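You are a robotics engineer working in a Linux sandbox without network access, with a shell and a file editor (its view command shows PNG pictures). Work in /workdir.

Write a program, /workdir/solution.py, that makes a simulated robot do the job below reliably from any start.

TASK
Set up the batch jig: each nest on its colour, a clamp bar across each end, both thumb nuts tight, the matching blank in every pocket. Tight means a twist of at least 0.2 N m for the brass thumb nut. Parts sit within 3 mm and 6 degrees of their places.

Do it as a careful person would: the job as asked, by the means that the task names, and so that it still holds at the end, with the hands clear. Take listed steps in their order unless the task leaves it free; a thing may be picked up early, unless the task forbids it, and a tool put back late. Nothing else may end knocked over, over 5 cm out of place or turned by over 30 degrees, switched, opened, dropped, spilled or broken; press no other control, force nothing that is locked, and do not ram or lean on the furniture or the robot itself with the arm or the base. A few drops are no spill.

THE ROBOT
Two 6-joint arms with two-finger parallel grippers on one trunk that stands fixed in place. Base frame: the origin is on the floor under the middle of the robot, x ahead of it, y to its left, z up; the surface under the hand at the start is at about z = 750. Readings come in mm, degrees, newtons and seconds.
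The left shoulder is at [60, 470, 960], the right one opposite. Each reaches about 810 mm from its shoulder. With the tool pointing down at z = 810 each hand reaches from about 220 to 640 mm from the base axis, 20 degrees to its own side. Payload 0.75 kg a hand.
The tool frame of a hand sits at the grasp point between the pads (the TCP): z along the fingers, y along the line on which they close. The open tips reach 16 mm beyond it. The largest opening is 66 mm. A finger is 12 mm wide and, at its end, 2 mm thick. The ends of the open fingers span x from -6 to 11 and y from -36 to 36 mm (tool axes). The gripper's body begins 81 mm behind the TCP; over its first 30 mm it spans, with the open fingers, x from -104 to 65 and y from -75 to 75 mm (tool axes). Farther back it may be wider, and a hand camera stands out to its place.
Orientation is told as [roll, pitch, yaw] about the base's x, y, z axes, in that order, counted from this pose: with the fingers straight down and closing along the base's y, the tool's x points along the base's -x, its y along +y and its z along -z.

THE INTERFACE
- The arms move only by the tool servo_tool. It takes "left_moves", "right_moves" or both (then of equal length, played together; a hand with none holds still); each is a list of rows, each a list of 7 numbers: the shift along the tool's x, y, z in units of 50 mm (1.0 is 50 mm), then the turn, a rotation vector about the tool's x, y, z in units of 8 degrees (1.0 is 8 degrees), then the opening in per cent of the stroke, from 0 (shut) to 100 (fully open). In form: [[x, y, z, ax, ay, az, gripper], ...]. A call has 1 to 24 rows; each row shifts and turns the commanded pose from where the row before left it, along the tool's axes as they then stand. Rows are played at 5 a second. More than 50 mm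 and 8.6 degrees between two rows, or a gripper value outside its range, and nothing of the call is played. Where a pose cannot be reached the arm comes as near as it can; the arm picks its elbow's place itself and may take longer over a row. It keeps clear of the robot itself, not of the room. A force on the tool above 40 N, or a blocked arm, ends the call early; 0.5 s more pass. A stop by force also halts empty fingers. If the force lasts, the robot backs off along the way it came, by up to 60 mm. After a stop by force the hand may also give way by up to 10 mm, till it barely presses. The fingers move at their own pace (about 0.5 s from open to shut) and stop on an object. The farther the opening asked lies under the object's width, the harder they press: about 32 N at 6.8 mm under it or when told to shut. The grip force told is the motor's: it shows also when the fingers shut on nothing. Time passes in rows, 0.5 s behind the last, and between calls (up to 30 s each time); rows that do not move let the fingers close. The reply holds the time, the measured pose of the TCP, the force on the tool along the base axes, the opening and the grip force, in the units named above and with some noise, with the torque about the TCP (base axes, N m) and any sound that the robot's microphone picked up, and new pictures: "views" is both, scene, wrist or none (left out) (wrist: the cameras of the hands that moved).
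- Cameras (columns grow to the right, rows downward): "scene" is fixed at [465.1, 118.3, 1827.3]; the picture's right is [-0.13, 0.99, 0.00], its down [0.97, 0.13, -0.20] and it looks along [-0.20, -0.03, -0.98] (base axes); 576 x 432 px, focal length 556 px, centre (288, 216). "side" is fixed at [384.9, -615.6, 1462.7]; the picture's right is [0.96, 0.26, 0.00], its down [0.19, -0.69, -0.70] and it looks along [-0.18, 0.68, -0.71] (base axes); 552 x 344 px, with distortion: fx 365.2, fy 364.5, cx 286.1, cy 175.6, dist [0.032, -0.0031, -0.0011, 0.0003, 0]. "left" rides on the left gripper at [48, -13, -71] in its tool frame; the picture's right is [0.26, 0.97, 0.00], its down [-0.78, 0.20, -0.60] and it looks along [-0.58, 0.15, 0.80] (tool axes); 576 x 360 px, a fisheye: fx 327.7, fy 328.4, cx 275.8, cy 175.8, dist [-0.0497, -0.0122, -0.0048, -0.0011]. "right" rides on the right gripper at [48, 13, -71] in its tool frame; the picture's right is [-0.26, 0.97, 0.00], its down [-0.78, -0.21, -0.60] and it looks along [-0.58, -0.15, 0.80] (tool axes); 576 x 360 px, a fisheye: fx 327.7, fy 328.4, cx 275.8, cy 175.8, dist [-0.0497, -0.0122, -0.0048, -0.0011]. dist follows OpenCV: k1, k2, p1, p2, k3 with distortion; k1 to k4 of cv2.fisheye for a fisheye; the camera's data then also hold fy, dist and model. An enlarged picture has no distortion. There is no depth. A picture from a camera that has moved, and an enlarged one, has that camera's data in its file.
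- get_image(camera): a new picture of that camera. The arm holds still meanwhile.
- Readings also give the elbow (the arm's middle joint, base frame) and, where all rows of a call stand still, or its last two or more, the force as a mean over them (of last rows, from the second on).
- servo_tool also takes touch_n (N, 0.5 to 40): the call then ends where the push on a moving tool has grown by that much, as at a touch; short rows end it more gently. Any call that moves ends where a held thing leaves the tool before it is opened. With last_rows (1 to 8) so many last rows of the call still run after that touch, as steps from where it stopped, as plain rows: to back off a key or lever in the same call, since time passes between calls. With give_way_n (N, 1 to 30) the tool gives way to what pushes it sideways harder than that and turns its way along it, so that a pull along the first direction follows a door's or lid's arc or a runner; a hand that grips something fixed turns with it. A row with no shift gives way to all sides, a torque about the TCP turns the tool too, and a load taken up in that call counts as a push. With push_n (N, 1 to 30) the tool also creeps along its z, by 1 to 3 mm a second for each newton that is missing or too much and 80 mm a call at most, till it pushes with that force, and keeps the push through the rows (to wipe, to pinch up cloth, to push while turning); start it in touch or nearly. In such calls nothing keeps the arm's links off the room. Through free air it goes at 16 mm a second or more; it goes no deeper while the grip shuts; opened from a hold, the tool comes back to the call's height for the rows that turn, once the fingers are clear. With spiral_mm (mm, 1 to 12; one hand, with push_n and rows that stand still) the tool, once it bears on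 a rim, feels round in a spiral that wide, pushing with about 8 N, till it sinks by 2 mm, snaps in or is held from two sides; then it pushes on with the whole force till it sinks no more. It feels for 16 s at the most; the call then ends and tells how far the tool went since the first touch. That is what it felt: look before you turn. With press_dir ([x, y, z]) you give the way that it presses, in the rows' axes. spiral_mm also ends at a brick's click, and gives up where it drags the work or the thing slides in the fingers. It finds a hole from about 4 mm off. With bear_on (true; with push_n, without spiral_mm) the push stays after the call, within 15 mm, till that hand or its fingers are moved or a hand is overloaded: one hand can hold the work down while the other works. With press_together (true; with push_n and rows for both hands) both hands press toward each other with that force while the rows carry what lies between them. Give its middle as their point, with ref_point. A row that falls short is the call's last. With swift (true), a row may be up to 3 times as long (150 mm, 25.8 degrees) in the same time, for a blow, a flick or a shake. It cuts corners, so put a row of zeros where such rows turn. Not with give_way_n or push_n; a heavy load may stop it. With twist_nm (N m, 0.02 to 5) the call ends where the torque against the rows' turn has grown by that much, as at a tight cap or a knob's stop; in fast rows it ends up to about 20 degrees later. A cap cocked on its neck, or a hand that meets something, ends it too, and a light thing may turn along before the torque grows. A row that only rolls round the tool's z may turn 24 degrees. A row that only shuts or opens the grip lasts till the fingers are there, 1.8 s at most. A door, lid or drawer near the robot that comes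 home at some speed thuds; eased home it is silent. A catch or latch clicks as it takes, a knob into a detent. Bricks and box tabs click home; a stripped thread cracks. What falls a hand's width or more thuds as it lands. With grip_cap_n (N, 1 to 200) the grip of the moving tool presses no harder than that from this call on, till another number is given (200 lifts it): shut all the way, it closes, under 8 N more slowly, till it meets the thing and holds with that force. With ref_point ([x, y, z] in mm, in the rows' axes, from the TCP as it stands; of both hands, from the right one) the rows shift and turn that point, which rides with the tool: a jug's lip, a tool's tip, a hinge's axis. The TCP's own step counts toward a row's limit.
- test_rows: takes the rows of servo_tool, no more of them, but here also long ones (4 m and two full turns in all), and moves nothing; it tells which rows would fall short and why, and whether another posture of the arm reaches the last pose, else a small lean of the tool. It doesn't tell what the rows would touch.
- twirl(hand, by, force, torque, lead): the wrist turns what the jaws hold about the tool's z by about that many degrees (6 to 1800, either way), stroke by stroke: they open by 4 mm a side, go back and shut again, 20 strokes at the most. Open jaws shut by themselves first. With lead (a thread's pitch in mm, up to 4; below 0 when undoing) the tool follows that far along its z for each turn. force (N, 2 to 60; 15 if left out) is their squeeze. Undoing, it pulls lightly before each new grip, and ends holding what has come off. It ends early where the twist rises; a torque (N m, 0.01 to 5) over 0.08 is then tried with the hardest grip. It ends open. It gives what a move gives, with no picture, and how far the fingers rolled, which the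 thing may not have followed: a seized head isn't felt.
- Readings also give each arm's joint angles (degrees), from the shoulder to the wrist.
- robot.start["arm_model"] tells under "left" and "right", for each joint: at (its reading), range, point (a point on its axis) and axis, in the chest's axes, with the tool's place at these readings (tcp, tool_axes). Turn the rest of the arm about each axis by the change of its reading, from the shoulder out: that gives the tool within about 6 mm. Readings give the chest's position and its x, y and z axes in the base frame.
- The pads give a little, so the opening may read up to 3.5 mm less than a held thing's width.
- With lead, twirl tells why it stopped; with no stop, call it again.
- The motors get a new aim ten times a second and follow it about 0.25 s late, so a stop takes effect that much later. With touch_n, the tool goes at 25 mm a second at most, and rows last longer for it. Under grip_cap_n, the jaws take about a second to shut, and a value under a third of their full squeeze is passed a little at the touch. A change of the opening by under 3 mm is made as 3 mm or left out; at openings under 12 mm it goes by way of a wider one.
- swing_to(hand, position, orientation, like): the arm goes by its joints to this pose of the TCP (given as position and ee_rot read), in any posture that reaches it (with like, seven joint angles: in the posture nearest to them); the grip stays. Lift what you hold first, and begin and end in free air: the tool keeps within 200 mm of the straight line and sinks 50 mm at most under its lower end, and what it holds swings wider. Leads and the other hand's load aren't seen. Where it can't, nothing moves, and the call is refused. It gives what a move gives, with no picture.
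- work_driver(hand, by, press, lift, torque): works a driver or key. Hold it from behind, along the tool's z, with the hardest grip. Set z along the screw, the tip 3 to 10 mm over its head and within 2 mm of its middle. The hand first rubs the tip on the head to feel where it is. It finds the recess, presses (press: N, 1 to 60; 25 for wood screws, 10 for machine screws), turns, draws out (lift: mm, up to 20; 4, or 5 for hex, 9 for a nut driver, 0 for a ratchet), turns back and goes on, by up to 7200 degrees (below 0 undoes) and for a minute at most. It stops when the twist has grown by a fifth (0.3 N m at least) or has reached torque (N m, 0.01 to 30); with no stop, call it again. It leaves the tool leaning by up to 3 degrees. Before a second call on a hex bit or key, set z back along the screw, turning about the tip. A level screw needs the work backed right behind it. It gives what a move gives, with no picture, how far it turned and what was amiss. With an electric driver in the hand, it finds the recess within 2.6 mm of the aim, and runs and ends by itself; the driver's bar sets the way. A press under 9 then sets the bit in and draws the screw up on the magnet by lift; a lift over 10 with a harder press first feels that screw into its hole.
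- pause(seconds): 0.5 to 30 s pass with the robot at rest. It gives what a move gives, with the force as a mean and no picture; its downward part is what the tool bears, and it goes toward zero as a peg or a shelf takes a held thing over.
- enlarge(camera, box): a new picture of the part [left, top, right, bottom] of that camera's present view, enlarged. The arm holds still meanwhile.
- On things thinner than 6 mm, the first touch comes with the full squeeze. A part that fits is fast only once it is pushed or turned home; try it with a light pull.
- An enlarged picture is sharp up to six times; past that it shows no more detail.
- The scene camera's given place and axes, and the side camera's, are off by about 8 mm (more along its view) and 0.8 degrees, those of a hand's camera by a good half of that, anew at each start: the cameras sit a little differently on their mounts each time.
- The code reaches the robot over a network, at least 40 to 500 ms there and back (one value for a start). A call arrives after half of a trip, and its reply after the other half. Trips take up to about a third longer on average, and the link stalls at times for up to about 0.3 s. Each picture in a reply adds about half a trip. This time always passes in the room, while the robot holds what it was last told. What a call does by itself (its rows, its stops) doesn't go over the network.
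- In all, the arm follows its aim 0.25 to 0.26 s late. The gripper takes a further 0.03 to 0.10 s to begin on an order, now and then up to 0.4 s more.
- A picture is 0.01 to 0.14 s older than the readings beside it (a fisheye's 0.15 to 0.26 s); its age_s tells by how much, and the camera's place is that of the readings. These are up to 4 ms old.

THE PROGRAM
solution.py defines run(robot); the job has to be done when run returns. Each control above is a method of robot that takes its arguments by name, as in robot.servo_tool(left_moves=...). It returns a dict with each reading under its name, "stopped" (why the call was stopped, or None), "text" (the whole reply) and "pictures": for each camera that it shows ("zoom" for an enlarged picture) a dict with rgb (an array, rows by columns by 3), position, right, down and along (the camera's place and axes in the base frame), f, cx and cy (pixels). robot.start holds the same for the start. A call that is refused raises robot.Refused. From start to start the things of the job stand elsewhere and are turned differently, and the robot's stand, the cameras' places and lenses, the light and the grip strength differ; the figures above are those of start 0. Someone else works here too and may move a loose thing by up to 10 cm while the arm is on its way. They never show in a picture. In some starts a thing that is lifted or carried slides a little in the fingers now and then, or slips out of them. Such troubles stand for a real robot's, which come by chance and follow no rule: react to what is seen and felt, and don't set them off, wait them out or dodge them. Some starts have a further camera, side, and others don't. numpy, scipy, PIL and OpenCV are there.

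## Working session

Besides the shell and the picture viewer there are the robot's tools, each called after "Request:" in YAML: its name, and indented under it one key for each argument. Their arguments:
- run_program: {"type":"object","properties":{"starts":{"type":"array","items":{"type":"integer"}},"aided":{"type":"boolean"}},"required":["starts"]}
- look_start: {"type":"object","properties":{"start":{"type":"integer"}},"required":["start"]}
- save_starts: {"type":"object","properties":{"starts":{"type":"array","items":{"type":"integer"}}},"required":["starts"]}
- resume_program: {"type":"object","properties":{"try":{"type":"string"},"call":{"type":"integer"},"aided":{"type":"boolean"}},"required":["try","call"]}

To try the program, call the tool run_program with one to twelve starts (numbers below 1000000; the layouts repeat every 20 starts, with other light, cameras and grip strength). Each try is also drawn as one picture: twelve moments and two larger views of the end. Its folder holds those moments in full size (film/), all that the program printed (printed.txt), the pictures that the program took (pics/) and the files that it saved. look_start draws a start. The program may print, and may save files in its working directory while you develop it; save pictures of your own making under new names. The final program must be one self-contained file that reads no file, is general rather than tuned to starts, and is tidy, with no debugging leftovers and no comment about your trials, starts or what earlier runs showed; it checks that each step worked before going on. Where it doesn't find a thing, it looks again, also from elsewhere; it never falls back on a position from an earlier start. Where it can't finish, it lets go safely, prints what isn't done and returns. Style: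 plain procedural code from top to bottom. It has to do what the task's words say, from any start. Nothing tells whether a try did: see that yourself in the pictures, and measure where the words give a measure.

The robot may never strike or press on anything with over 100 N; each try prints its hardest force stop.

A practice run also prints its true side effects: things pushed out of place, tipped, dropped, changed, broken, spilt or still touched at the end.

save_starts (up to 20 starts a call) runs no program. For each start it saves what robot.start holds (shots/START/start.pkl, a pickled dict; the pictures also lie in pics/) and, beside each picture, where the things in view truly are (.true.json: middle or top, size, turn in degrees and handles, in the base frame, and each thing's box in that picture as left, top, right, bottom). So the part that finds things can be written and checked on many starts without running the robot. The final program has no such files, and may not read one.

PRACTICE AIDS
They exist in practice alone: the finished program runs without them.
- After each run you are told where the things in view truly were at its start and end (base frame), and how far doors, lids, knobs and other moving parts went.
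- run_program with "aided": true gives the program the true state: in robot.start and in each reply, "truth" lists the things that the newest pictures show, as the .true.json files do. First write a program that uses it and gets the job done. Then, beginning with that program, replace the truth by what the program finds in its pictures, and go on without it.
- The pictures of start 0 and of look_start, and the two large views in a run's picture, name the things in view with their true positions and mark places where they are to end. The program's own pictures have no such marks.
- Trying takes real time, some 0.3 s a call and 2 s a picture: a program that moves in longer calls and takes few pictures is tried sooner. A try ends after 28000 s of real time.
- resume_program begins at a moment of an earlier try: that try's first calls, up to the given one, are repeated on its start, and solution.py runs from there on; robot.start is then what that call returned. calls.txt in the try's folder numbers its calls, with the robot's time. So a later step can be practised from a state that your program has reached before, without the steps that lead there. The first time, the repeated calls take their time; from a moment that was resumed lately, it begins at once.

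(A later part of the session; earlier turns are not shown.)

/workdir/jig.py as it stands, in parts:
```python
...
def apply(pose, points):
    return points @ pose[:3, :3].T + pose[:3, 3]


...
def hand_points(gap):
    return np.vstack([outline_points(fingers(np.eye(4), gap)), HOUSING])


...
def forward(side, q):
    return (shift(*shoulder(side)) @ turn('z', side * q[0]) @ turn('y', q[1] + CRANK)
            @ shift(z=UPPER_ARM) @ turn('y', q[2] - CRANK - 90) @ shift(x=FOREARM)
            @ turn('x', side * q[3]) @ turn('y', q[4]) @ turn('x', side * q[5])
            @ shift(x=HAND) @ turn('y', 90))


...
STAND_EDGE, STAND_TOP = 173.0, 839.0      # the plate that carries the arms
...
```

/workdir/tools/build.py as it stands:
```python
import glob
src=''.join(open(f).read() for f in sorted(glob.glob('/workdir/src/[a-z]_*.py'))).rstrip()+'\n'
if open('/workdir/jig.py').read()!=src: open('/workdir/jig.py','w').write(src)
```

View /workdir/runs/045_start712/film.png

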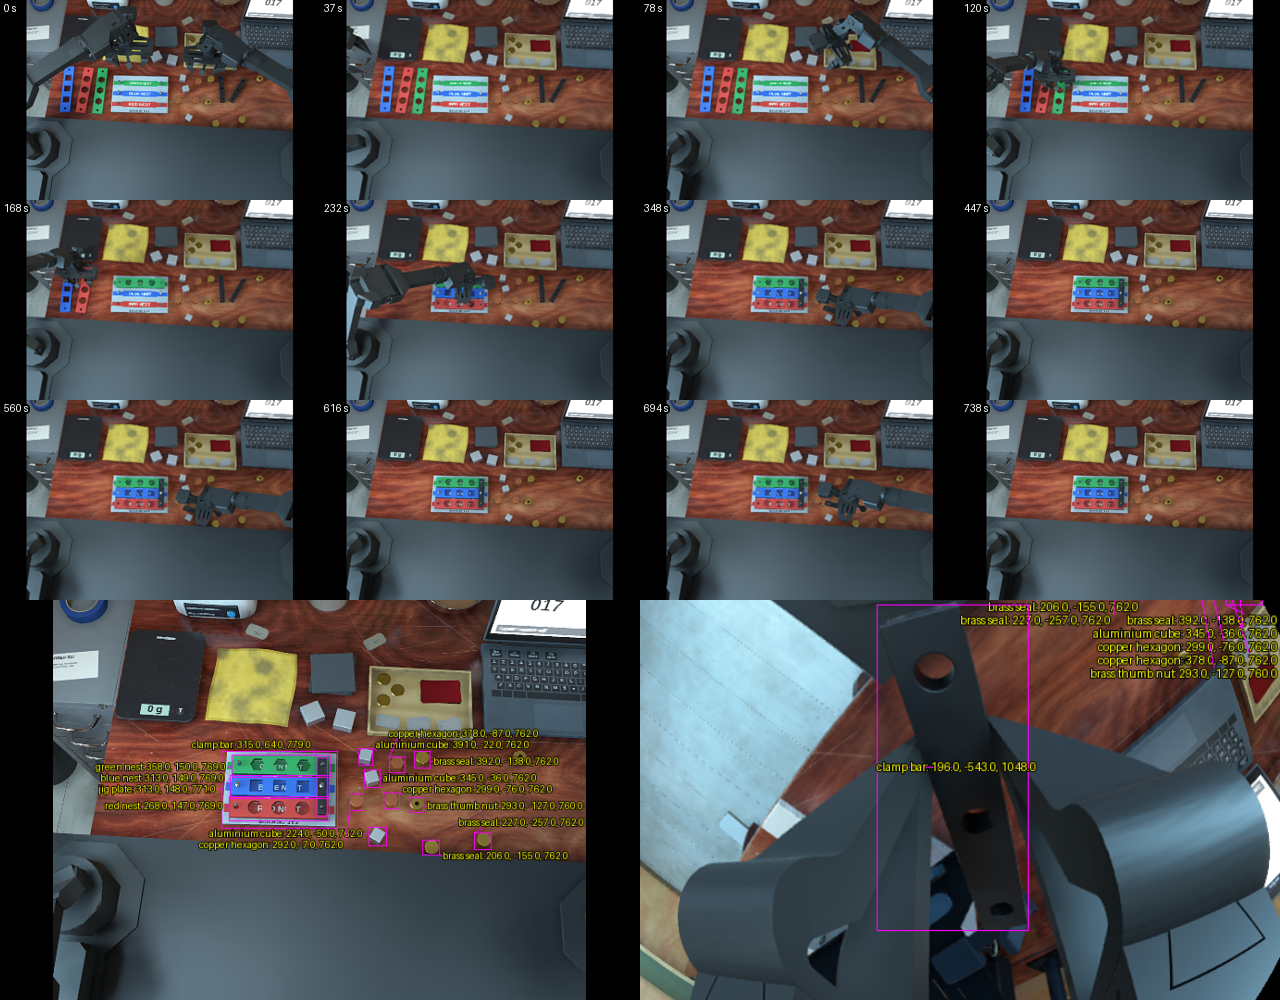

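```bash
cd /workdir; sed -n 88,186p runs/045_start712/log.txt | cut -c1-230; grep -n "STAND_EDGE\b.*=" src/*.py
```

```text
 158  225.5   find_jig -> reach 0 share 0.84 n 292 moved [-0.16  0.09  0.18  0.27 -0.12 -0.05] 
 158  225.5   sideways -> 0.32 [ 0.09  0.03 31.5  -0.27  0.22  0.06] 
 159  227.3   lower -> short -1.09 drift [0.01 0.1 ] F [0.5, -0.2, 1.3] 
 160  228.4   lower -> short -1.66 drift [ 0.3 -0.2] F [-1.1, -0.1, 0.1] 
 161  229.5   lower -> short -0.93 drift [-0.21  0.29] F [0.6, 0.2, 0.7] 
 166  234.4   find_jig -> reach 0 share 0.63 n 752 moved [-0.11 -0.36  1.08 -0.17  0.43 -0.02] 
 166  234.4   seat_sighting -> blue nest score 0.93 share 0.95 lie [ 0.01 -0.07 -1.4   0.14 -0.33  0.08] IN  
 166  234.4 insert -> done (17 calls 0.4s)
 166  234.4 plan  
 166  234.4 plan -> bar SEAT [84.  0.] cost 1.00 | ('right', 'sides', 0, -22) q [67. 61. 41. -2. 78. 63.] 
 166  234.4 pick bar [ 351.  -180.2  750. ] h2.6 t0.0 ('right', 'sides', 0, -22) q [ 47.  30. 109.  -2.  41.  42.]
 173  245.5   locate -> True [ 352.1 -180.4  750.4] h2.5 t0.6  
 178  252.1   approach -> miss [ 0.34  0.64  0.13 -0.03 -0.18 -0.19] 
 179  253.2   lower -> short 9.21 drift [-0.03  0.18] F [-4.4, -4.4, 24.9] 
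 179  253.2   TROUBLE in pick : something is in the way of the fingers at the bar
 179  253.2 PRINT Looking again: something is in the way of the fingers at the bar
 187  263.4 survey  
 195  265.9 survey -> jig [308.7 152.  750. ] h-88.6 t0.0 
      cube [385.6 -18.  750. ] h80.9 t0.0
      cube [338.6 -31.9 750. ] h19.2 t0.0
      cube [218.4 -44.7 750. ] h61.3 t0.0
      nut [ 398.4 -334.   750. ] h0.5 t0.0
      seal [ 385.4 -133.8  750. ] h-1.1 t0.0
      hexagon [292.6 -71.7 750. ] h36.2 t0.0
      bar [ 322.2 -189.1  750. ] h2.5 t0.0
      bar [ 347.5 -245.   750. ] h150.0 t0.0
      nut [ 286.6 -122.5  750. ] h0.1 t0.0
      hexagon [371.6 -82.9 750. ] h29.0 t0.0
      hexagon [286.1  -2.8 750. ] h54.6 t0.0
      seal [ 199.2 -150.   750. ] h4.5 t0.0
      seal [ 219.7 -251.7  750. ] h4.3 t0.0 (8 calls 4.0s)
 195  265.9 plan  
 195  265.9 plan -> bar SEAT [84.  0.] cost 1.07 | ('right', 'sides', 8, 0) q [ 68.  60.  44. -10.  73.  66.] 
 195  265.9 pick bar [ 347.5 -245.   750. ] h-30.0 t0.0 ('right', 'sides', 8, 0) q [ 42.  25. 119. -15.  34.  80.]
 199  278.9   locate -> True [ 348.8 -246.1  750.7] h-30.2 t0.2  
 200  280.8   approach -> miss [-0.19  0.18 -0.84 -0.08 -0.05  0.13] 
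 201  281.9   lower -> short 0.53 drift [ 0.08 -0.16] F [1.1, 0.2, 1.1] 
 204  285.5 pick -> True gap 17.5 (9 calls 0.2s)
 204  285.5 insert  
 205  289.3     glide -> 14 rows, off [ 0.   0.1  0.4 -0.2 -0.2  0.3] gap 17.5 
 208  291.8   measure_hold -> change [-0.46 -0.07  0.29 -0.04 -0.06  0.14] share 0.81 gap 17.5  
 208  291.8   find_jig -> reach 0 share 0.91 n 630 moved [-0.18  0.63  1.32  0.4  -0.22 -0.25] 
 211  295.9   approach -> miss [ 0.5   0.1   0.8  -0.2  -0.08 -0.03] 
 213  297.2   measure_hold -> change [-0.06  0.03  0.14  0.1   0.13 -0.02] share 0.79 gap 17.5  
 213  297.2   find_jig -> reach 0 share 0.89 n 569 moved [-0.05  0.19 -0.2   0.29 -0.03  0.08] 
 213  297.2   sideways -> 0.82 [-0.52  0.12 21.12  0.33  0.23  0.05] 
 214  299.3   lower -> short -2.62 drift [ 0.32 -1.12] F [-0.7, -1.3, 0.7] 
 215  300.4   lower -> short -1.45 drift [0.26 0.98] F [0.9, 0.9, 0.8] 
 216  301.5   lower -> short 1.06 drift [ 0.03 -0.  ] F [1.2, 0.2, 4.1] 
 221  306.4   find_jig -> reach 0 share 0.74 n 777 moved [ 0.   -0.17 -0.05 -0.37  0.14  0.03] 
 221  306.4   seat_sighting -> bar score 0.75 share 0.76 lie [ 0.19 -0.02 -0.6  -0.11  0.55 -0.03] IN  
 221  306.4 insert -> done (17 calls 0.6s)
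 221  306.4 plan  
 221  306.4 plan -> bar STAGE [ 248.7 -117.1  750. ] h-90.0 t0.0 cost 5.29 | ('right', 'sides', 0, -22) q [ 63.  32. 104.  -2.  43. 151.] (0 calls 2.0s)
 221  306.4 pick bar [ 322.2 -189.1  750. ] h2.5 t0.0 ('right', 'sides', 0, -22) q [ 49.  27. 115.  -2.  38.  44.]
 225  314.3   locate -> True [ 323.5 -190.4  750.4] h2.4 t0.9  
 228  318.6   approach -> miss [-0.03  0.94 -0.7  -0.05 -0.37 -0.04] 
 229  319.7   lower -> short 0.74 drift [ 1.07 -0.77] F [0.9, -0.9, 1.7] 
 232  323.3 pick -> True gap 17.7 (11 calls 0.2s)
 232  323.3 put_down  
 233  327.0     glide -> 14 rows, off [-0.5 -0.5  0.5  0.3  0.1 -0.7] gap 17.7 
 235  329.3   approach -> miss [-0.19  0.57  0.22  0.08 -0.04  0.08] 
 236  330.4   lower -> short -0.71 drift [-0.08 -0.12] F [-0.5, 0.3, 0.6] 
 237  331.5   lower -> short 1.49 drift [ 0.15 -0.11] F [0.4, -1.0, 9.7] 
 237  331.5       REFUSED swing_to {'hand': 'right', 'position': [253.2, -98.3, 762.9], 'orientation': [1.5, -0.1, -86.2], 'like': [63.2, 32.5, 0.0, 104.3, -2.0, 42.6, 150.8]} it found no way there; nothing moved
 237  331.5       TROUBLE in swing : a move was refused: it found no way there; nothing moved
 237  331.5 PRINT Looking again: a move was refused: it found no way there; nothing moved
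 241  336.9 set_aside  
 241  336.9   put_down  
 242  343.4       glide -> 24 rows, off [-0.2  0.3 -0.2 -0.2  0.   1. ] gap 17.7 
 244  345.6     approach -> miss [ 0.72 -0.44  0.14 -0.04  0.03 -0.01] 
 245  346.8     lower -> short -0.62 drift [-0.18  0.19] F [1.2, 0.8, -0.1] 
 246  347.9     lower -> short 1.27 drift [0.25 0.27] F [0.7, -1.1, 10.3] 
 246  347.9         REFUSED swing_to {'hand': 'right', 'position': [247.5, -99.0, 762.9], 'orientation': [-1.3, -0.3, 79.3], 'like': [63.8, 32.0, 0.0, 105.2, -1.8, 42.1, -14.2]} it found no way there; nothing moved
 246  347.9         TROUBLE in swing : a move was refused: it found no way there; nothing moved
 246  347.9 PRINT While tidying up: a move was refused: it found no way there; nothing moved
 250  353.3 survey  
 253  360.7     glide -> 21 rows, off [ 0.1 -1.   0.7  0.1 -0.1  0.2] gap 17.7 
 261  361.8 survey -> jig [308.8 152.  750. ] h-88.6 t0.0 
      bar [  0.   0. 750.] h0.0 t0.0
      cube [385.7 -18.  750. ] h80.9 t0.0
      cube [338.7 -31.9 750. ] h19.3 t0.0
      cube [218.4 -44.7 750. ] h61.2 t0.0
      seal [ 385.4 -133.8  750. ] h-1.4 t0.0
      nut [ 398.5 -334.1  750. ] h0.7 t0.0
      hexagon [292.6 -71.7 750. ] h36.2 t0.0
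      nut [ 286.6 -122.6  750. ] h-0.7 t0.0
      hexagon [371.7 -82.9 750. ] h29.1 t0.0
      hexagon [286.   -2.8 750. ] h54.2 t0.0
      seal [ 199.1 -150.1  750. ] h3.5 t0.0
      seal [ 219.6 -251.8  750. ] h2.2 t0.0 (11 calls 3.8s)
 261  361.8 set_aside  
 261  361.8   put_down  
 262  375.3       glide -> 21 rows, off [-0.1 -0.5  0.5 -0.1  0.1  0.8] gap 17.7 
 264  377.6     approach -> miss [ 0.85  0.06  0.84 -0.03  0.24  0.19] 
 265  378.7     lower -> short -0.53 drift [0.01 0.18] F [0.3, 0.8, 0.8] 
 266  379.8     lower -> short 1.37 drift [ 0.03 -0.31] F [0.5, -2.5, 9.4] 
 266  379.8         REFUSED swing_to {'hand': 'right', 'position': [248.0, -98.9, 763.0], 'orientation': [-1.5, -0.3, 78.9], 'like': [63.8, 32.1, 0.0, 105.1, -2.0, 42.1, -13.6]} it found no way there; nothing moved
 266  379.8         TROUBLE in swing : a move was refused: it found no way there; nothing moved
src/d_arms.py:180:STAND_EDGE, STAND_TOP = 173.0, 839.0      # the plate that carries the arms
src/d_arms.py:201:    heights[:int((STAND_EDGE + max(arm.base[0] for arm in world.arms) - MAP_CORNER[0]) / MAP_CELL)] = STAND_TOP
```

```bash
cd /workdir; sed -n 1,190p src/d_arms.py; sed -n 236,330p src/d_arms.py
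```

```text
# ---------------------------------------------------------------- arms

UPPER_ARM, CRANK = np.hypot(300, 59.55), np.degrees(np.arctan2(59.55, 300))
FOREARM, HAND = 300.0, 199.6
LOWEST = np.array([-160, -95, 16, -170, -102, -172])
HIGHEST = np.array([160, 68.5, 168, 170, 122, 172])
DOWN = np.diag([-1.0, 1, -1, 1])
# A joint hangs off its aim by about SAG and stops short of it by about BAND; SLACK takes it
# well back through that play.
SAG = np.array([0, -1.15, -0.55, 0, 0, 0])
BAND = np.array([0.25, 0.7, 0.42, 0.13, 0.1, 0.3])
SLACK = np.array([1.0, 2.2, 1.5, 1.0, 1.0, 1.3])


def shoulder(side):
    return np.array([60.0, -470 * side, 960])


def forward(side, q):
    return (shift(*shoulder(side)) @ turn('z', side * q[0]) @ turn('y', q[1] + CRANK)
            @ shift(z=UPPER_ARM) @ turn('y', q[2] - CRANK - 90) @ shift(x=FOREARM)
            @ turn('x', side * q[3]) @ turn('y', q[4]) @ turn('x', side * q[5])
            @ shift(x=HAND) @ turn('y', 90))


def inverse(side, pose):
    """The two postures, one for each bend of the wrist, that give this pose of the tool."""
    x, y, z = pose[:3, 3] - HAND * pose[:3, 2] - shoulder(side)
    cosine = (x * x + y * y + z * z - UPPER_ARM ** 2 - FOREARM ** 2) / (2 * UPPER_ARM * FOREARM)
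    if abs(cosine) > 1:
        return []
    bend = np.arccos(cosine)
    lift = np.arctan2(np.hypot(x, y), z) - np.arctan2(FOREARM * np.sin(bend), UPPER_ARM + FOREARM * cosine)
    swivel, lift, bend = np.degrees([np.arctan2(y, x), lift, bend])
    w = (turn('z', swivel) @ turn('y', lift + bend - 90)).T @ pose @ turn('y', -90)
    return [np.r_[side * swivel, lift - CRANK, bend + CRANK, np.degrees([
        side * np.arctan2(s * w[1, 0], -s * w[2, 0]), s * np.arccos(np.clip(w[0, 0], -1, 1)),
        side * np.arctan2(s * w[0, 1], s * w[0, 2])])] for s in (1, -1)]


def make_arm(robot, name, side):
    mount = shift(48, 12.8 * side, -70.8) @ turn('z', 90 + 14.83 * side) @ turn('x', -36.62)
    arm = Record(robot=robot, name=name, side=side, drawn_mount=mount, mount=mount,
                 offsets=np.zeros(6), base=np.zeros(3), calibrated=False, sag=SAG,
                 held=None, hold=None, taken=None, origin=None)
    note(arm, robot.start)
    arm.aim = arm.joints
    return arm


def note(arm, reply):
    """Take over the arm's readings; the pose is read more finely than the joints."""
    axes = Rotation.from_euler('xyz', reply[arm.name + '_ee_rot'], degrees=True).as_matrix()
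    rough = np.delete(reply[arm.name + '_joint angles'], 2)
    fine = inverse(arm.side, frame(axes, reply[arm.name + '_position']) @ DOWN)
    arm.joints = next((q for q in fine if abs(q - rough).max() < 3), rough)
    arm.gap = reply[arm.name + '_finger_gap']
    arm.moment = np.array(reply[arm.name + '_moment'])


def tool_pose(arm, q=None):
    """Where the tool truly is at these readings of the joints, or at the present ones."""
    return shift(*arm.base) @ forward(arm.side, (arm.joints if q is None else q) + arm.offsets)


def postures(arm, pose):
    found = [q - arm.offsets for q in inverse(arm.side, shift(*-arm.base) @ pose)]
    return [q for q in found if (q > LOWEST).all() and (q < HIGHEST).all()]


def posture(arm, pose, like=None):
    """The joint readings for this pose that are nearest to the given or the present ones."""
    like = arm.joints if like is None else like
    found = [q for q in postures(arm, pose) if abs(q - like).max() < 100]
    if not found:
        raise Trouble('the %s arm cannot get there' % arm.name)
    return min(found, key=lambda q: abs(q - like).max())


def command(arm, control, **arguments):
    try:
        reply = control(**arguments)
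    except arm.robot.Refused as reason:
        raise Trouble('a move was refused: %s' % reason)
    note(arm, reply)
    if reply['stopped']:
        arm.aim = arm.joints
    return reply


def swing(arm, target):
    """Move by the joints; a long way that is refused is gone in halves."""
    pose = forward(arm.side, target)
    angles = Rotation.from_matrix((pose @ DOWN)[:3, :3]).as_euler('xyz', degrees=True)
    try:
        reply = command(arm, arm.robot.swing_to, hand=arm.name, position=pose[:3, 3].tolist(),
                        orientation=angles.tolist(), like=np.insert(target, 2, 0).tolist())
    except Trouble:
        if abs(target - arm.joints).max() < 40:
            raise
        swing(arm, (target + arm.joints + arm.sag) / 2)
        return swing(arm, target)
    if reply['stopped']:
        raise Trouble('the %s arm was %s' % (arm.name, reply['stopped']))
    arm.aim = target


def play_rows(arm, rows, **options):
    """Gives the reason for which the rows were stopped, if they were."""
    return command(arm, arm.robot.servo_tool, views='none', **options, **{arm.name + '_moves': rows})['stopped']


def glide(arm, way):
    """Go through a list of postures, one row for each, with the fingers shut."""
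    poses = [forward(arm.side, q) for q in [arm.aim] + [q + arm.sag for q in way]]
    rows = [[*(to_six(inv(a) @ b) / np.repeat([50, 8], 3)).tolist(), 0.0] for a, b in zip(poses, poses[1:])]
    for k in range(0, len(rows), 24):
        if stopped := play_rows(arm, rows[k:k + 24]):
            raise Trouble('the %s arm was %s' % (arm.name, stopped))
    arm.aim = way[-1] + arm.sag


def set_gap(arm, gap):
    play_rows(arm, [[0.0] * 6 + [float(min(1.5 * gap + 0.7, 100)) if gap else 0.0]])


def approach(arm, pose, tolerance=1.0, tries=3):
    """Come down to the pose with every joint moving the way it does in a descent, and lead
    each by what it stopped short, so that friction leaves the tool where it should be."""
    want = posture(arm, pose)
    above = posture(arm, shift(z=10) @ pose, want)
    way = np.where(abs(want - above) > 0.1, np.sign(want - above), np.sign(want - arm.joints))
    for _ in range(tries):
        arm.lead = arm.sag + way * BAND
        if ((want - arm.joints) * way < -0.1).any() or tool_pose(arm)[2, 3] < pose[2, 3] + 10:
            swing(arm, above + arm.lead - way * SLACK)
        swing(arm, want + arm.lead)
        miss = to_six(inv(pose) @ tool_pose(arm))
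        arm.sag = np.clip(arm.sag + (want - arm.joints) * (0.35 if norm(miss[:3]) < 1.2 else 0.8), SAG - 1, SAG + 1)
        if norm(miss[:3]) < tolerance and norm(miss[3:]) < tolerance:
            break
    if norm(miss[:3]) > 6:
        raise Trouble('something is in the way of the %s hand' % arm.name)


def lower(arm, pose):
    """Go on down after an approach; gives how far above the pose the tool stays."""
    swing(arm, posture(arm, pose) + arm.lead)
    return tool_pose(arm)[2, 3] - pose[2, 3]


def rise(arm, height):
    """Go straight up: the aims are first taken across the joints' play."""
    here, target = arm.joints, raised(arm, arm.joints, height)
    way = np.where(abs(target - here) > 0.01 * height, np.sign(target - here), 0)
    swing(arm, here + 0.15 * (target - here) + arm.sag + way * BAND)
    swing(arm, target + arm.sag + way * BAND)


def raised(arm, q, height):
    """The posture that much higher, drawn in a little where the arm is too short for it."""
    pose = shift(z=height) @ tool_pose(arm, q)
    inward = (shoulder(arm.side) - pose[:3, 3]) * [1, 1, 0]
    for share in (0, 0.01, 0.02, 0.04, 0.08, 0.15):
        for other in postures(arm, shift(*share * inward) @ pose):
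            if abs(other - q).max() < 70:
                return other
    return q - [0, height / 8, 0, 0, 0, 0]


def hand_view(arm):
    command(arm, arm.robot.pause, seconds=0.5)
    picture = arm.robot.get_image(camera=arm.name)['pictures'][arm.name]
    return make_view(picture, tool_pose(arm) @ arm.mount)


# ---------------------------------------------------------------- keeping clear

MAP_CORNER, MAP_CELLS, MAP_CELL = np.array([0.0, -900]), (450, 900), 2.0
STAND_EDGE, STAND_TOP = 173.0, 839.0      # the plate that carries the arms


def far_side(thing):
    return outline_points(bodies(thing.name, thing.pose))[:, 0].max()


def far_edge(world):
    """Behind the jig and the row of its parts stand things that are not the job's."""
    return far_side(world.jig) + world.overhang

    return []


def travel(world, arm, target, clearance=16):
    """Go to a posture, by way of points high enough to clear everything. A part is carried
    slowly and level where that can be done, so that it lands well if it slips."""
    heights = height_map(world, 14, [arm.held])
    points = hand_points(arm.gap)
    if arm.held:
        points = np.vstack([points, outline_points(bodies(arm.held.name, arm.hold))])
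    for up, over in sorted(itertools.product((0, 15, 30, 50, 90, 140, 200), repeat=2), key=sum):
        first, last = raised(arm, arm.joints, up), raised(arm, target, over)
        way = level_way(arm, first, last) if arm.held else []
        steps = [first, *way, last] if way else np.linspace(first, last, 3 + int(abs(first - last).max() / 4))
        if all(headroom(heights, apply(tool_pose(arm, q), points)) > clearance for q in steps):
            break
    if up:
        rise(arm, up)
    if len(way) > 2:
        glide(arm, way)
    for q in [last, target] if over else [target]:
        swing(arm, q + arm.sag)


def park(world, arm):
    """Out of the fixed camera's view and the other arm's way."""
    pose = shift(180, -540 * arm.side, 1060) @ turn('z', -30 * arm.side) @ DOWN
    target = inverse(arm.side, pose)[0]
    if abs(target - arm.joints).max() > 6:
        if world.bounds:
            travel(world, arm, target, 45)
        else:
            swing(arm, target)


def park_arms(world, but=None):
    for arm in world.arms:
        if arm is not but:
            park(world, arm)
```

```bash
cd /workdir; cat > tools/an103.py <<'EOF'
from dv import *
import re,ast
rows=[]
for f in sorted(glob.glob('/workdir/runs/0[34]*/log.txt')):
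    seen=set()
    for line in open(f):
        if 'REFUSED swing_to' in line:
            d=ast.literal_eval(line[line.index('{'):line.index('}')+1])
            side=-1 if d['hand']=='left' else 1
            q=np.delete(d['like'],2); key=tuple(np.round(np.array(d['position'])/8))
            if key in seen: continue
            seen.add(key)
            arm=Record(side=side)
            pts=apply(forward(side,q),hand_points(40.)); x,_,z=pts.T; m=np.maximum(x-STAND_EDGE,z-STAND_TOP); k=m.argmin()
            print(f.split('/')[3],d['hand'],d['position'],d['orientation'],'room %.1f'%m[k],'pt',hand_points(40.)[k].round(),pts[k].round(1))
EOF
cd tools; python an103.py | cut -c1-200 | head -60
cat > an104.py <<'EOF'
from dv import *
# smallest rooms among accepted swings
out=[]
for f in sorted(glob.glob('/workdir/runs/04[35]*/calls.pkl')):
    for n,name,k,r in pickle.load(open(f,'rb')):
        if name=='swing_to':
            side=-1 if k['hand']=='left' else 1
            pts=apply(forward(side,np.delete(k['like'],2)),hand_points(40.)); x,_,z=pts.T; m=np.maximum(x-STAND_EDGE,z-STAND_TOP); i=m.argmin()
            if m[i]<6: out.append((m[i],f.split('/')[3],n,k['hand'],np.round(k['position'],1),np.round(k['orientation']),hand_points(40.)[i].round(),pts[i].round(1)))
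for o in sorted(out,key=lambda o:o[0])[:25]: print('%.1f'%o[0],*o[1:])
EOF
python an104.py
```

```text
031_start2 left [449.7, 145.4, 865.8] [-3.0, 23.5, 88.1] room 196.0 pt [ 28.  76. -96.] [369.  159.  960.9]
031_start2 left [477.3, 49.4, 848.8] [0.3, -18.1, -64.8] room 211.3 pt [ 28. -76. -96.] [384.3  67.7 930.8]
031_start5 left [179.6, 539.0, 1066.4] [-0.2, -1.9, 30.0] room 210.8 pt [ 8. 22. 16.] [ 162.1  553.7 1049.8]
032_start11 left [486.9, 32.1, 868.7] [-1.7, 13.0, 176.0] room 174.8 pt [-110.   18. -138.] [347.8  20.2 978.1]
032_start12 left [252.6, -112.1, 768.6] [2.6, -14.9, -91.8] room 0.7 pt [  8. -76. -79.] [173.7 -82.4 839.4]
032_start14 left [333.3, -38.8, 830.9] [2.4, -2.4, -59.5] room 76.5 pt [ 28. -76. -82.] [249.5 -52.2 909.3]
032_start16 right [478.8, -86.4, 823.4] [-1.6, -2.4, 68.4] room 221.5 pt [ 28.  76. -96.] [394.5 -87.2 916. ]
032_start5 left [542.3, 88.7, 867.9] [-2.3, 16.8, 88.9] room 289.8 pt [ 24.  76. -99.] [462.8  95.2 965.9]
032_start5 left [530.9, 33.1, 885.2] [2.0, 25.3, -179.6] room 199.8 pt [-110.   18. -138.] [372.8  19.6 963.7]
032_start5 left [471.9, 7.6, 846.4] [0.3, -15.7, -53.4] room 206.4 pt [ 28. -76. -96.] [379.4   4.3 930.9]
034_start302 left [537.6, 145.3, 902.9] [-3.1, 16.9, 88.7] room 283.6 pt [ 24.  76. -99.] [ 456.6  151.2 1000.5]
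034_start302 left [520.0, 79.9, 872.1] [1.3, -12.9, -57.2] room 255.5 pt [ 28. -76. -96.] [428.5  78.1 957.4]
034_start305 left [588.6, 117.2, 870.1] [-2.5, 29.6, 89.8] room 336.0 pt [ 24.  76. -99.] [509.  144.1 964.8]
034_start305 left [533.0, 34.4, 884.7] [2.3, 25.0, -178.5] room 201.8 pt [-110.  -18. -138.] [374.8  53.2 962. ]
034_start305 left [543.4, 90.5, 868.2] [-2.7, 16.7, 90.7] room 289.2 pt [-24.  76. -99.] [462.2 139.4 952.7]
034_start306 left [555.3, 142.7, 880.1] [0.2, 11.4, 95.9] room 302.6 pt [-28.  76. -96.] [475.6 181.2 968.3]
034_start310 right [179.5, -539.7, 1065.7] [-0.0, -1.7, -30.0] room 210.5 pt [ 8. 22. 16.] [ 183.5 -517.2 1049.5]
034_start310 right [392.9, 78.0, 905.6] [-2.2, 24.0, -93.2] room 144.3 pt [-28. -76. -82.] [317.3  21.7 971.5]
034_start315 left [179.6, 540.1, 1065.5] [0.0, -1.6, 30.1] room 210.3 pt [  8. -22.  16.] [ 183.6  517.5 1049.3]
034_start315 left [445.4, 128.6, 903.3] [2.2, 24.2, -106.7] room 177.8 pt [-28. -76. -96.] [350.8  90.5 976.3]
035_start1 left [496.1, 121.9, 891.4] [0.5, -7.4, 159.9] room 226.2 pt [-110.   21. -100.] [ 399.2  136.3 1005.3]
035_start19 right [179.7, -539.9, 1066.2] [-0.1, -1.9, -30.1] room 210.7 pt [ 8. 22. 16.] [ 183.7 -517.4 1049.7]
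036_start1 left [496.1, 121.9, 891.4] [0.5, -7.4, 159.9] room 226.2 pt [-110.   21. -100.] [ 399.2  136.3 1005.3]
036_start13 right [323.8, 101.8, 835.8] [-2.2, 18.9, -92.4] room 75.7 pt [-28. -76. -82.] [248.7  51.  906.8]
036_start13 left [378.7, 47.8, 848.8] [1.4, 52.5, 150.7] room 44.5 pt [-110.   18. -138.] [217.5 121.7 845.7]
036_start13 left [340.8, -29.3, 842.5] [-28.8, 39.7, 80.5] room 57.5 pt [ 24.  76. -99.] [230.4   2.7 896.5]
036_start18 right [432.5, 128.3, 887.5] [1.9, 43.8, -132.9] room 124.0 pt [-110.  -21. -135.] [297.   19.7 908.4]
036_start18 right [376.5, 79.9, 857.4] [-0.6, 43.3, -168.8] room 35.9 pt [-110.  -21. -128.] [208.1  66.6 874.9]
036_start4 right [309.5, -83.7, 836.6] [1.9, -45.3, -1.7] room 20.8 pt [  66.  -19. -100.] [ 192.4 -102.9  859.8]
039_start19 left [504.8, 259.2, 877.1] [-1.9, 0.9, 23.4] room 262.1 pt [ 66.  23. -76.] [435.1 256.6 952.6]
039_start19 right [180.4, -538.8, 1066.6] [0.3, -1.8, -29.8] room 210.9 pt [  8. -22.  16.] [ 162.9 -553.5 1049.9]
039_start19 left [179.9, 539.6, 1066.6] [-0.1, -1.8, 30.2] room 211.0 pt [ 8. 22. 16.] [ 162.3  554.4 1050. ]
039_start19 right [437.2, 8.1, 908.5] [3.0, -21.1, -2.1] room 166.6 pt [  66.  -19. -100.] [339.6 -12.8 977.2]
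039_start19 left [532.0, 33.6, 840.6] [-6.0, 19.8, 98.3] room 266.4 pt [-28.  76. -96.] [439.4  76.2 913.6]
039_start19 left [502.0, 142.3, 879.0] [-1.5, 0.5, 3.4] room 262.7 pt [ 66.  23. -76.] [435.7 163.2 954.6]
039_start5 left [574.6, 113.3, 873.3] [-2.4, 29.2, 87.5] room 323.0 pt [ 28.  76. -96.] [496.  137.5 967.9]
043_start605 left [491.1, 195.3, 914.5] [2.6, 25.1, -164.0] room 160.2 pt [-110.  -18. -138.] [333.2 174.5 992.3]
043_start605 left [539.5, 143.8, 899.4] [1.4, -13.2, -20.8] room 272.0 pt [  36.  -36. -226.] [ 443.9  135.5 1111. ]
043_start605 left [574.3, 124.3, 994.8] [-2.4, 29.3, 90.2] room 321.3 pt [-24.  76. -99.] [ 494.3  192.  1066.1]
043_start605 left [179.1, 540.2, 1066.3] [0.1, -1.9, 30.2] room 210.9 pt [  8. -22.  16.] [ 183.   517.6 1049.9]
043_start606 left [552.0, 149.7, 1006.4] [1.9, 32.5, 95.9] room 298.9 pt [-28.  76. -96.] [ 471.9  217.9 1074.1]
043_start606 left [406.0, -3.9, 837.8] [-1.0, -3.3, -86.6] room 156.5 pt [ 28. -76. -82.] [329.5  24.  919.7]
043_start612 right [202.6, -152.8, 778.1] [0.6, -6.8, -174.7] room 6.9 pt [-26. -52. -64.] [ 179.9 -101.6  844.3]
043_start614 left [320.9, -17.6, 830.3] [2.4, -2.4, -59.1] room 65.9 pt [ 24. -76. -79.] [238.7 -34.9 904.9]
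043_start614 left [213.7, 98.4, 780.4] [-9.0, -13.7, -128.4] room 5.2 pt [-22. -46. -46.] [178.2 115.7 836.2]
043_start619 left [179.8, 539.4, 1066.3] [-0.2, -2.1, 29.9] room 210.9 pt [ 8. 22. 16.] [ 162.4  554.  1049.9]
045_start705 left [531.9, 34.2, 903.2] [2.2, 25.3, -178.6] room 200.3 pt [-110.  -18. -138.] [373.3  53.  979.7]
045_start712 right [253.2, -98.3, 762.9] [1.5, -0.1, -86.2] room 0.9 pt [ 24. -76. -79.] [173.8 -79.3 839.9]
045_start712 right [247.5, -99.0, 762.9] [-1.3, -0.3, 79.3] room 1.4 pt [ 24.  76. -79.] [ 166.5 -108.5  840.4]
045_start712 right [251.3, -100.4, 763.1] [-1.6, -0.4, 78.5] room 1.1 pt [ 24.  76. -79.] [ 170.  -108.9  840.1]
045_start719 right [179.9, -539.7, 1066.6] [0.0, -1.9, -30.0] room 211.2 pt [ 8. 22. 16.] [ 183.7 -517.1 1050.2]
3.9 045_start712 490 right [248.2 -98.8 766. ] [-2. -0. 79.] [ 24.  76. -79.] [ 167.  -107.7  842.9]
3.9 045_start712 237 right [253.2 -98.3 765.9] [  1.  -0. -86.] [ 24. -76. -79.] [173.9 -79.4 842.9]
4.0 045_start712 498 right [247.3 -98.6 765.9] [-1. -0. 79.] [ 24.  76. -79.] [ 166.3 -107.5  843. ]
4.0 045_start712 266 right [248. -99. 766.] [-2. -0. 79.] [ 24.  76. -79.] [ 166.9 -107.8  843. ]
4.0 045_start712 330 right [ 251.3 -100.5  766.1] [-2. -0. 78.] [ 24.  76. -79.] [ 170.  -108.9  843. ]
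4.1 045_start712 462 right [248.2 -98.6 766.2] [-2. -0. 79.] [ 24.  76. -79.] [ 167.  -108.3  843.1]
4.1 045_start712 434 right [247.9 -98.7 766.2] [-2. -0. 79.] [ 24.  76. -79.] [ 166.6 -107.7  843.1]
4.1 045_start712 350 right [248.3 -98.8 766.2] [-2. -0. 79.] [ 24.  76. -79.] [ 167.1 -107.9  843.1]
4.2 045_start712 358 right [ 251.4 -100.3  766.1] [-1. -0. 79.] [ 24.  76. -79.] [ 170.2 -108.7  843.2]
4.2 045_start712 294 right [248.2 -98.9 766.3] [-2. -0. 79.] [ 24.  76. -79.] [ 166.9 -108.1  843.2]
4.2 045_start712 246 right [247.6 -99.  765.9] [-1. -0. 79.] [ 24.  76. -79.] [ 166.7 -108.5  843.2]
4.2 045_start712 302 right [247.3 -98.5 766.1] [-1. -0. 79.] [ 24.  76. -79.] [ 166.3 -107.5  843.2]
4.2 045_start712 406 right [248.1 -98.9 766.4] [-2. -0. 79.] [ 24.  76. -79.] [ 166.8 -107.9  843.2]
4.3 045_start712 470 right [ 250.7 -100.1  766.1] [-1. -0. 79.] [ 24.  76. -79.] [ 169.7 -108.8  843.3]
4.3 045_start712 322 right [247.6 -98.4 766.2] [-1. -0. 79.] [ 24.  76. -79.] [ 166.5 -107.5  843.3]
4.4 045_start712 386 right [ 250.6 -100.1  766.3] [-1. -0. 79.] [ 24.  76. -79.] [ 169.5 -109.3  843.4]
4.4 045_start712 442 right [ 250.6 -100.1  766.3] [-1. -0. 79.] [ 24.  76. -79.] [ 169.6 -109.   843.4]
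4.4 045_start712 274 right [ 250.8 -100.1  766.3] [-1. -0. 79.] [ 24.  76. -79.] [ 169.8 -109.1  843.4]
4.5 045_start712 414 right [ 250.6 -100.1  766.4] [-1. -0. 78.] [ 24.  76. -79.] [ 169.4 -108.3  843.5]
4.6 045_start712 378 right [248.9 -98.1 766.9] [-2. -1. 79.] [ 24.  76. -79.] [ 167.5 -107.2  843.6]
5.6 043_start614 769 left [213.8  98.7 780.4] [  -9.  -14. -128.] [-22. -46. -46.] [178.6 116.  836.6]
```

```bash
cd /workdir; for s in 705 706 714 717 719; do echo == $s; grep -n "PULL\|start_nut\|TROUBLE\|PRINT\|SOUND\|STOPPED\|wrench ->" runs/045_start$s/log.txt | cut -c1-170; done; sed -n 1,22p src/a_head.py; grep -n "def apart" -A3 jig.py
```

```text
== 705
239: 415  599.2     rise -> PULL 0.08 F [4.6, 4.2, -6.5] 
241: 416  600.6   start_nut -> True lean 16 off [-0.07  0.17  7.4 ]  
309: 562  849.4     STOPPED servo_tool stopped in row 6 (right hand): the torque grew by the amount asked; the commanded pose is now the measured one
320: 573  862.8   wrench -> 0.40 
355: 629  941.0     rise -> PULL 0.20 F [2.9, -1.6, -10.1] 
357: 630  942.5   start_nut -> True lean 8 off [0.74 0.45 7.87]  
383: 688 1076.3     STOPPED servo_tool stopped in row 18 (left hand): the torque grew by the amount asked; the commanded pose is now the measured one
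398: 709 1102.9   wrench -> 0.34 (11 calls 0.1s)
708:1168 1749.6 PRINT The jig is set up.
== 706
211: 330  400.0     rise -> PULL 3.89 F [0.2, 0.6, -1.5] 
212: 330  400.0   start_nut -> False lean 8 off [ 1.07  0.22 11.68]  
215: 334  403.1     TROUBLE in approach : the left arm cannot get there
216: 334  403.1 PRINT Looking again: the left arm cannot get there
240: 364  437.8     TROUBLE in locate : the nut is not where it was
241: 364  437.8 PRINT Looking again: the nut is not where it was
277: 405  482.7     rise -> PULL 0.45 F [3.8, -0.7, -13.2] 
279: 406  483.9   start_nut -> True lean 16 off [0.27 2.31 9.35]  
307: 468  611.5     STOPPED servo_tool stopped in row 17 (left hand): the torque grew by the amount asked; the commanded pose is now the measured one
314: 475  619.3   wrench -> 0.41 
340: 523  674.6     rise -> PULL 0.09 F [-0.6, 0.5, -10.3] 
342: 524  675.8   start_nut -> True lean 23 off [-0.34 -1.59  8.93]  
366: 573  790.7     STOPPED servo_tool stopped in row 19 (left hand): the torque grew by the amount asked; the commanded pose is now the measured one
374: 585  803.8   wrench -> 0.44 
580: 887 1156.3         STOPPED servo_tool stopped in row 3 (right hand): it sank and bears again, or is held from two sides; the commanded pose is now the measured one
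713:1090 1390.7         STOPPED servo_tool stopped in row 3 (right hand): it sank and bears again, or is held from two sides; the commanded pose is now the measured one
735:1108 1417.0 PRINT The jig is set up.
== 714
183: 304  357.9     rise -> PULL 0.21 F [2.7, -2.5, -15.3] 
185: 305  359.2   start_nut -> True lean 0 off [-0.28  0.1   7.36]  
210: 354  474.2     STOPPED servo_tool stopped in row 17 (left hand): the torque grew by the amount asked; the commanded pose is now the measured one
218: 364  484.4   wrench -> 0.46 
244: 406  529.3     rise -> PULL 0.34 F [0.7, 1.5, -11.5] 
246: 407  530.5   start_nut -> True lean 16 off [-0.32  0.35  8.19]  
272: 464  651.4     STOPPED servo_tool stopped in row 19 (left hand): the torque grew by the amount asked; the commanded pose is now the measured one
280: 476  663.8   wrench -> 0.47 
445: 703  912.9         STOPPED servo_tool stopped in row 3 (left hand): it sank and bears again, or is held from two sides; the commanded pose is now the measured one
569: 883 1112.0 PRINT The jig is set up.
== 717
145: 234  285.5   TROUBLE in pick : the fingers missed the bar
146: 234  285.5 PRINT Looking again: the fingers missed the bar
206: 326  388.1     rise -> PULL -0.19 F [0.3, 2.3, -9.3] 
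208: 327  389.4   start_nut -> True lean -8 off [ 0.57 -0.36  7.47]  
232: 376  504.1     STOPPED servo_tool stopped in row 19 (left hand): the torque grew by the amount asked; the commanded pose is now the measured one
247: 395  524.1   wrench -> 0.37 (11 calls 0.0s)
269: 429  564.6     rise -> PULL -0.23 F [1.5, 2.0, -7.8] 
271: 430  565.9   start_nut -> True lean 16 off [-1.24  0.05  7.77]  
296: 480  679.0     STOPPED servo_tool stopped in row 18 (left hand): the torque grew by the amount asked; the commanded pose is now the measured one
307: 493  693.1   wrench -> 0.34 
333: 540  756.7         STOPPED servo_tool stopped in row 3 (right hand): it sank and bears again, or is held from two sides; the commanded pose is now the measured one
586: 872 1147.4 PRINT The jig is set up.
== 719
198: 325  399.6     rise -> PULL 0.30 F [-2.0, -0.8, -13.9] 
200: 326  401.0   start_nut -> True lean 0 off [0.13 0.11 6.45]  
226: 376  514.3     STOPPED servo_tool stopped in row 18 (right hand): the torque grew by the amount asked; the commanded pose is now the measured one
236: 386  525.2   wrench -> 0.37 
262: 426  571.2     rise -> PULL 0.40 F [3.2, 2.7, -9.4] 
264: 427  572.3   start_nut -> True lean 35 off [ 0.34 -0.33  6.71]  
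291: 491  704.9     STOPPED servo_tool stopped in row 19 (left hand): the torque grew by the amount asked; the commanded pose is now the measured one
300: 500  715.1   wrench -> 0.41 
462: 751 1010.4         STOPPED servo_tool stopped in row 3 (left hand): it sank and bears again, or is held from two sides; the commanded pose is now the measured one
563: 882 1170.8         STOPPED servo_tool stopped in row 3 (right hand): it sank and bears again, or is held from two sides; the commanded pose is now the measured one
585: 899 1195.2 PRINT The jig is set up.
"""Set up the batch jig: nests, clamp bars, thumb nuts, blanks.

The fixed camera finds the things. Each arm is calibrated on the jig with its hand camera, and
every grip and every insertion is aimed by fitting edge models of the parts to hand pictures.
Lengths are in mm, angles in degrees; poses are 4 x 4 matrices in a frame whose table is level.
"""
import functools
import itertools
from types import SimpleNamespace as Record

import cv2
import numpy as np
from numpy.linalg import inv, norm
from scipy.optimize import least_squares
from scipy.spatial import ConvexHull
from scipy.spatial.transform import Rotation


class Trouble(Exception):
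    """A step did not go as it should; the table has to be looked over again."""


70:def apart(a, b):
71-    return norm(a[:2, 3] - b[:2, 3])
72-
73-
```

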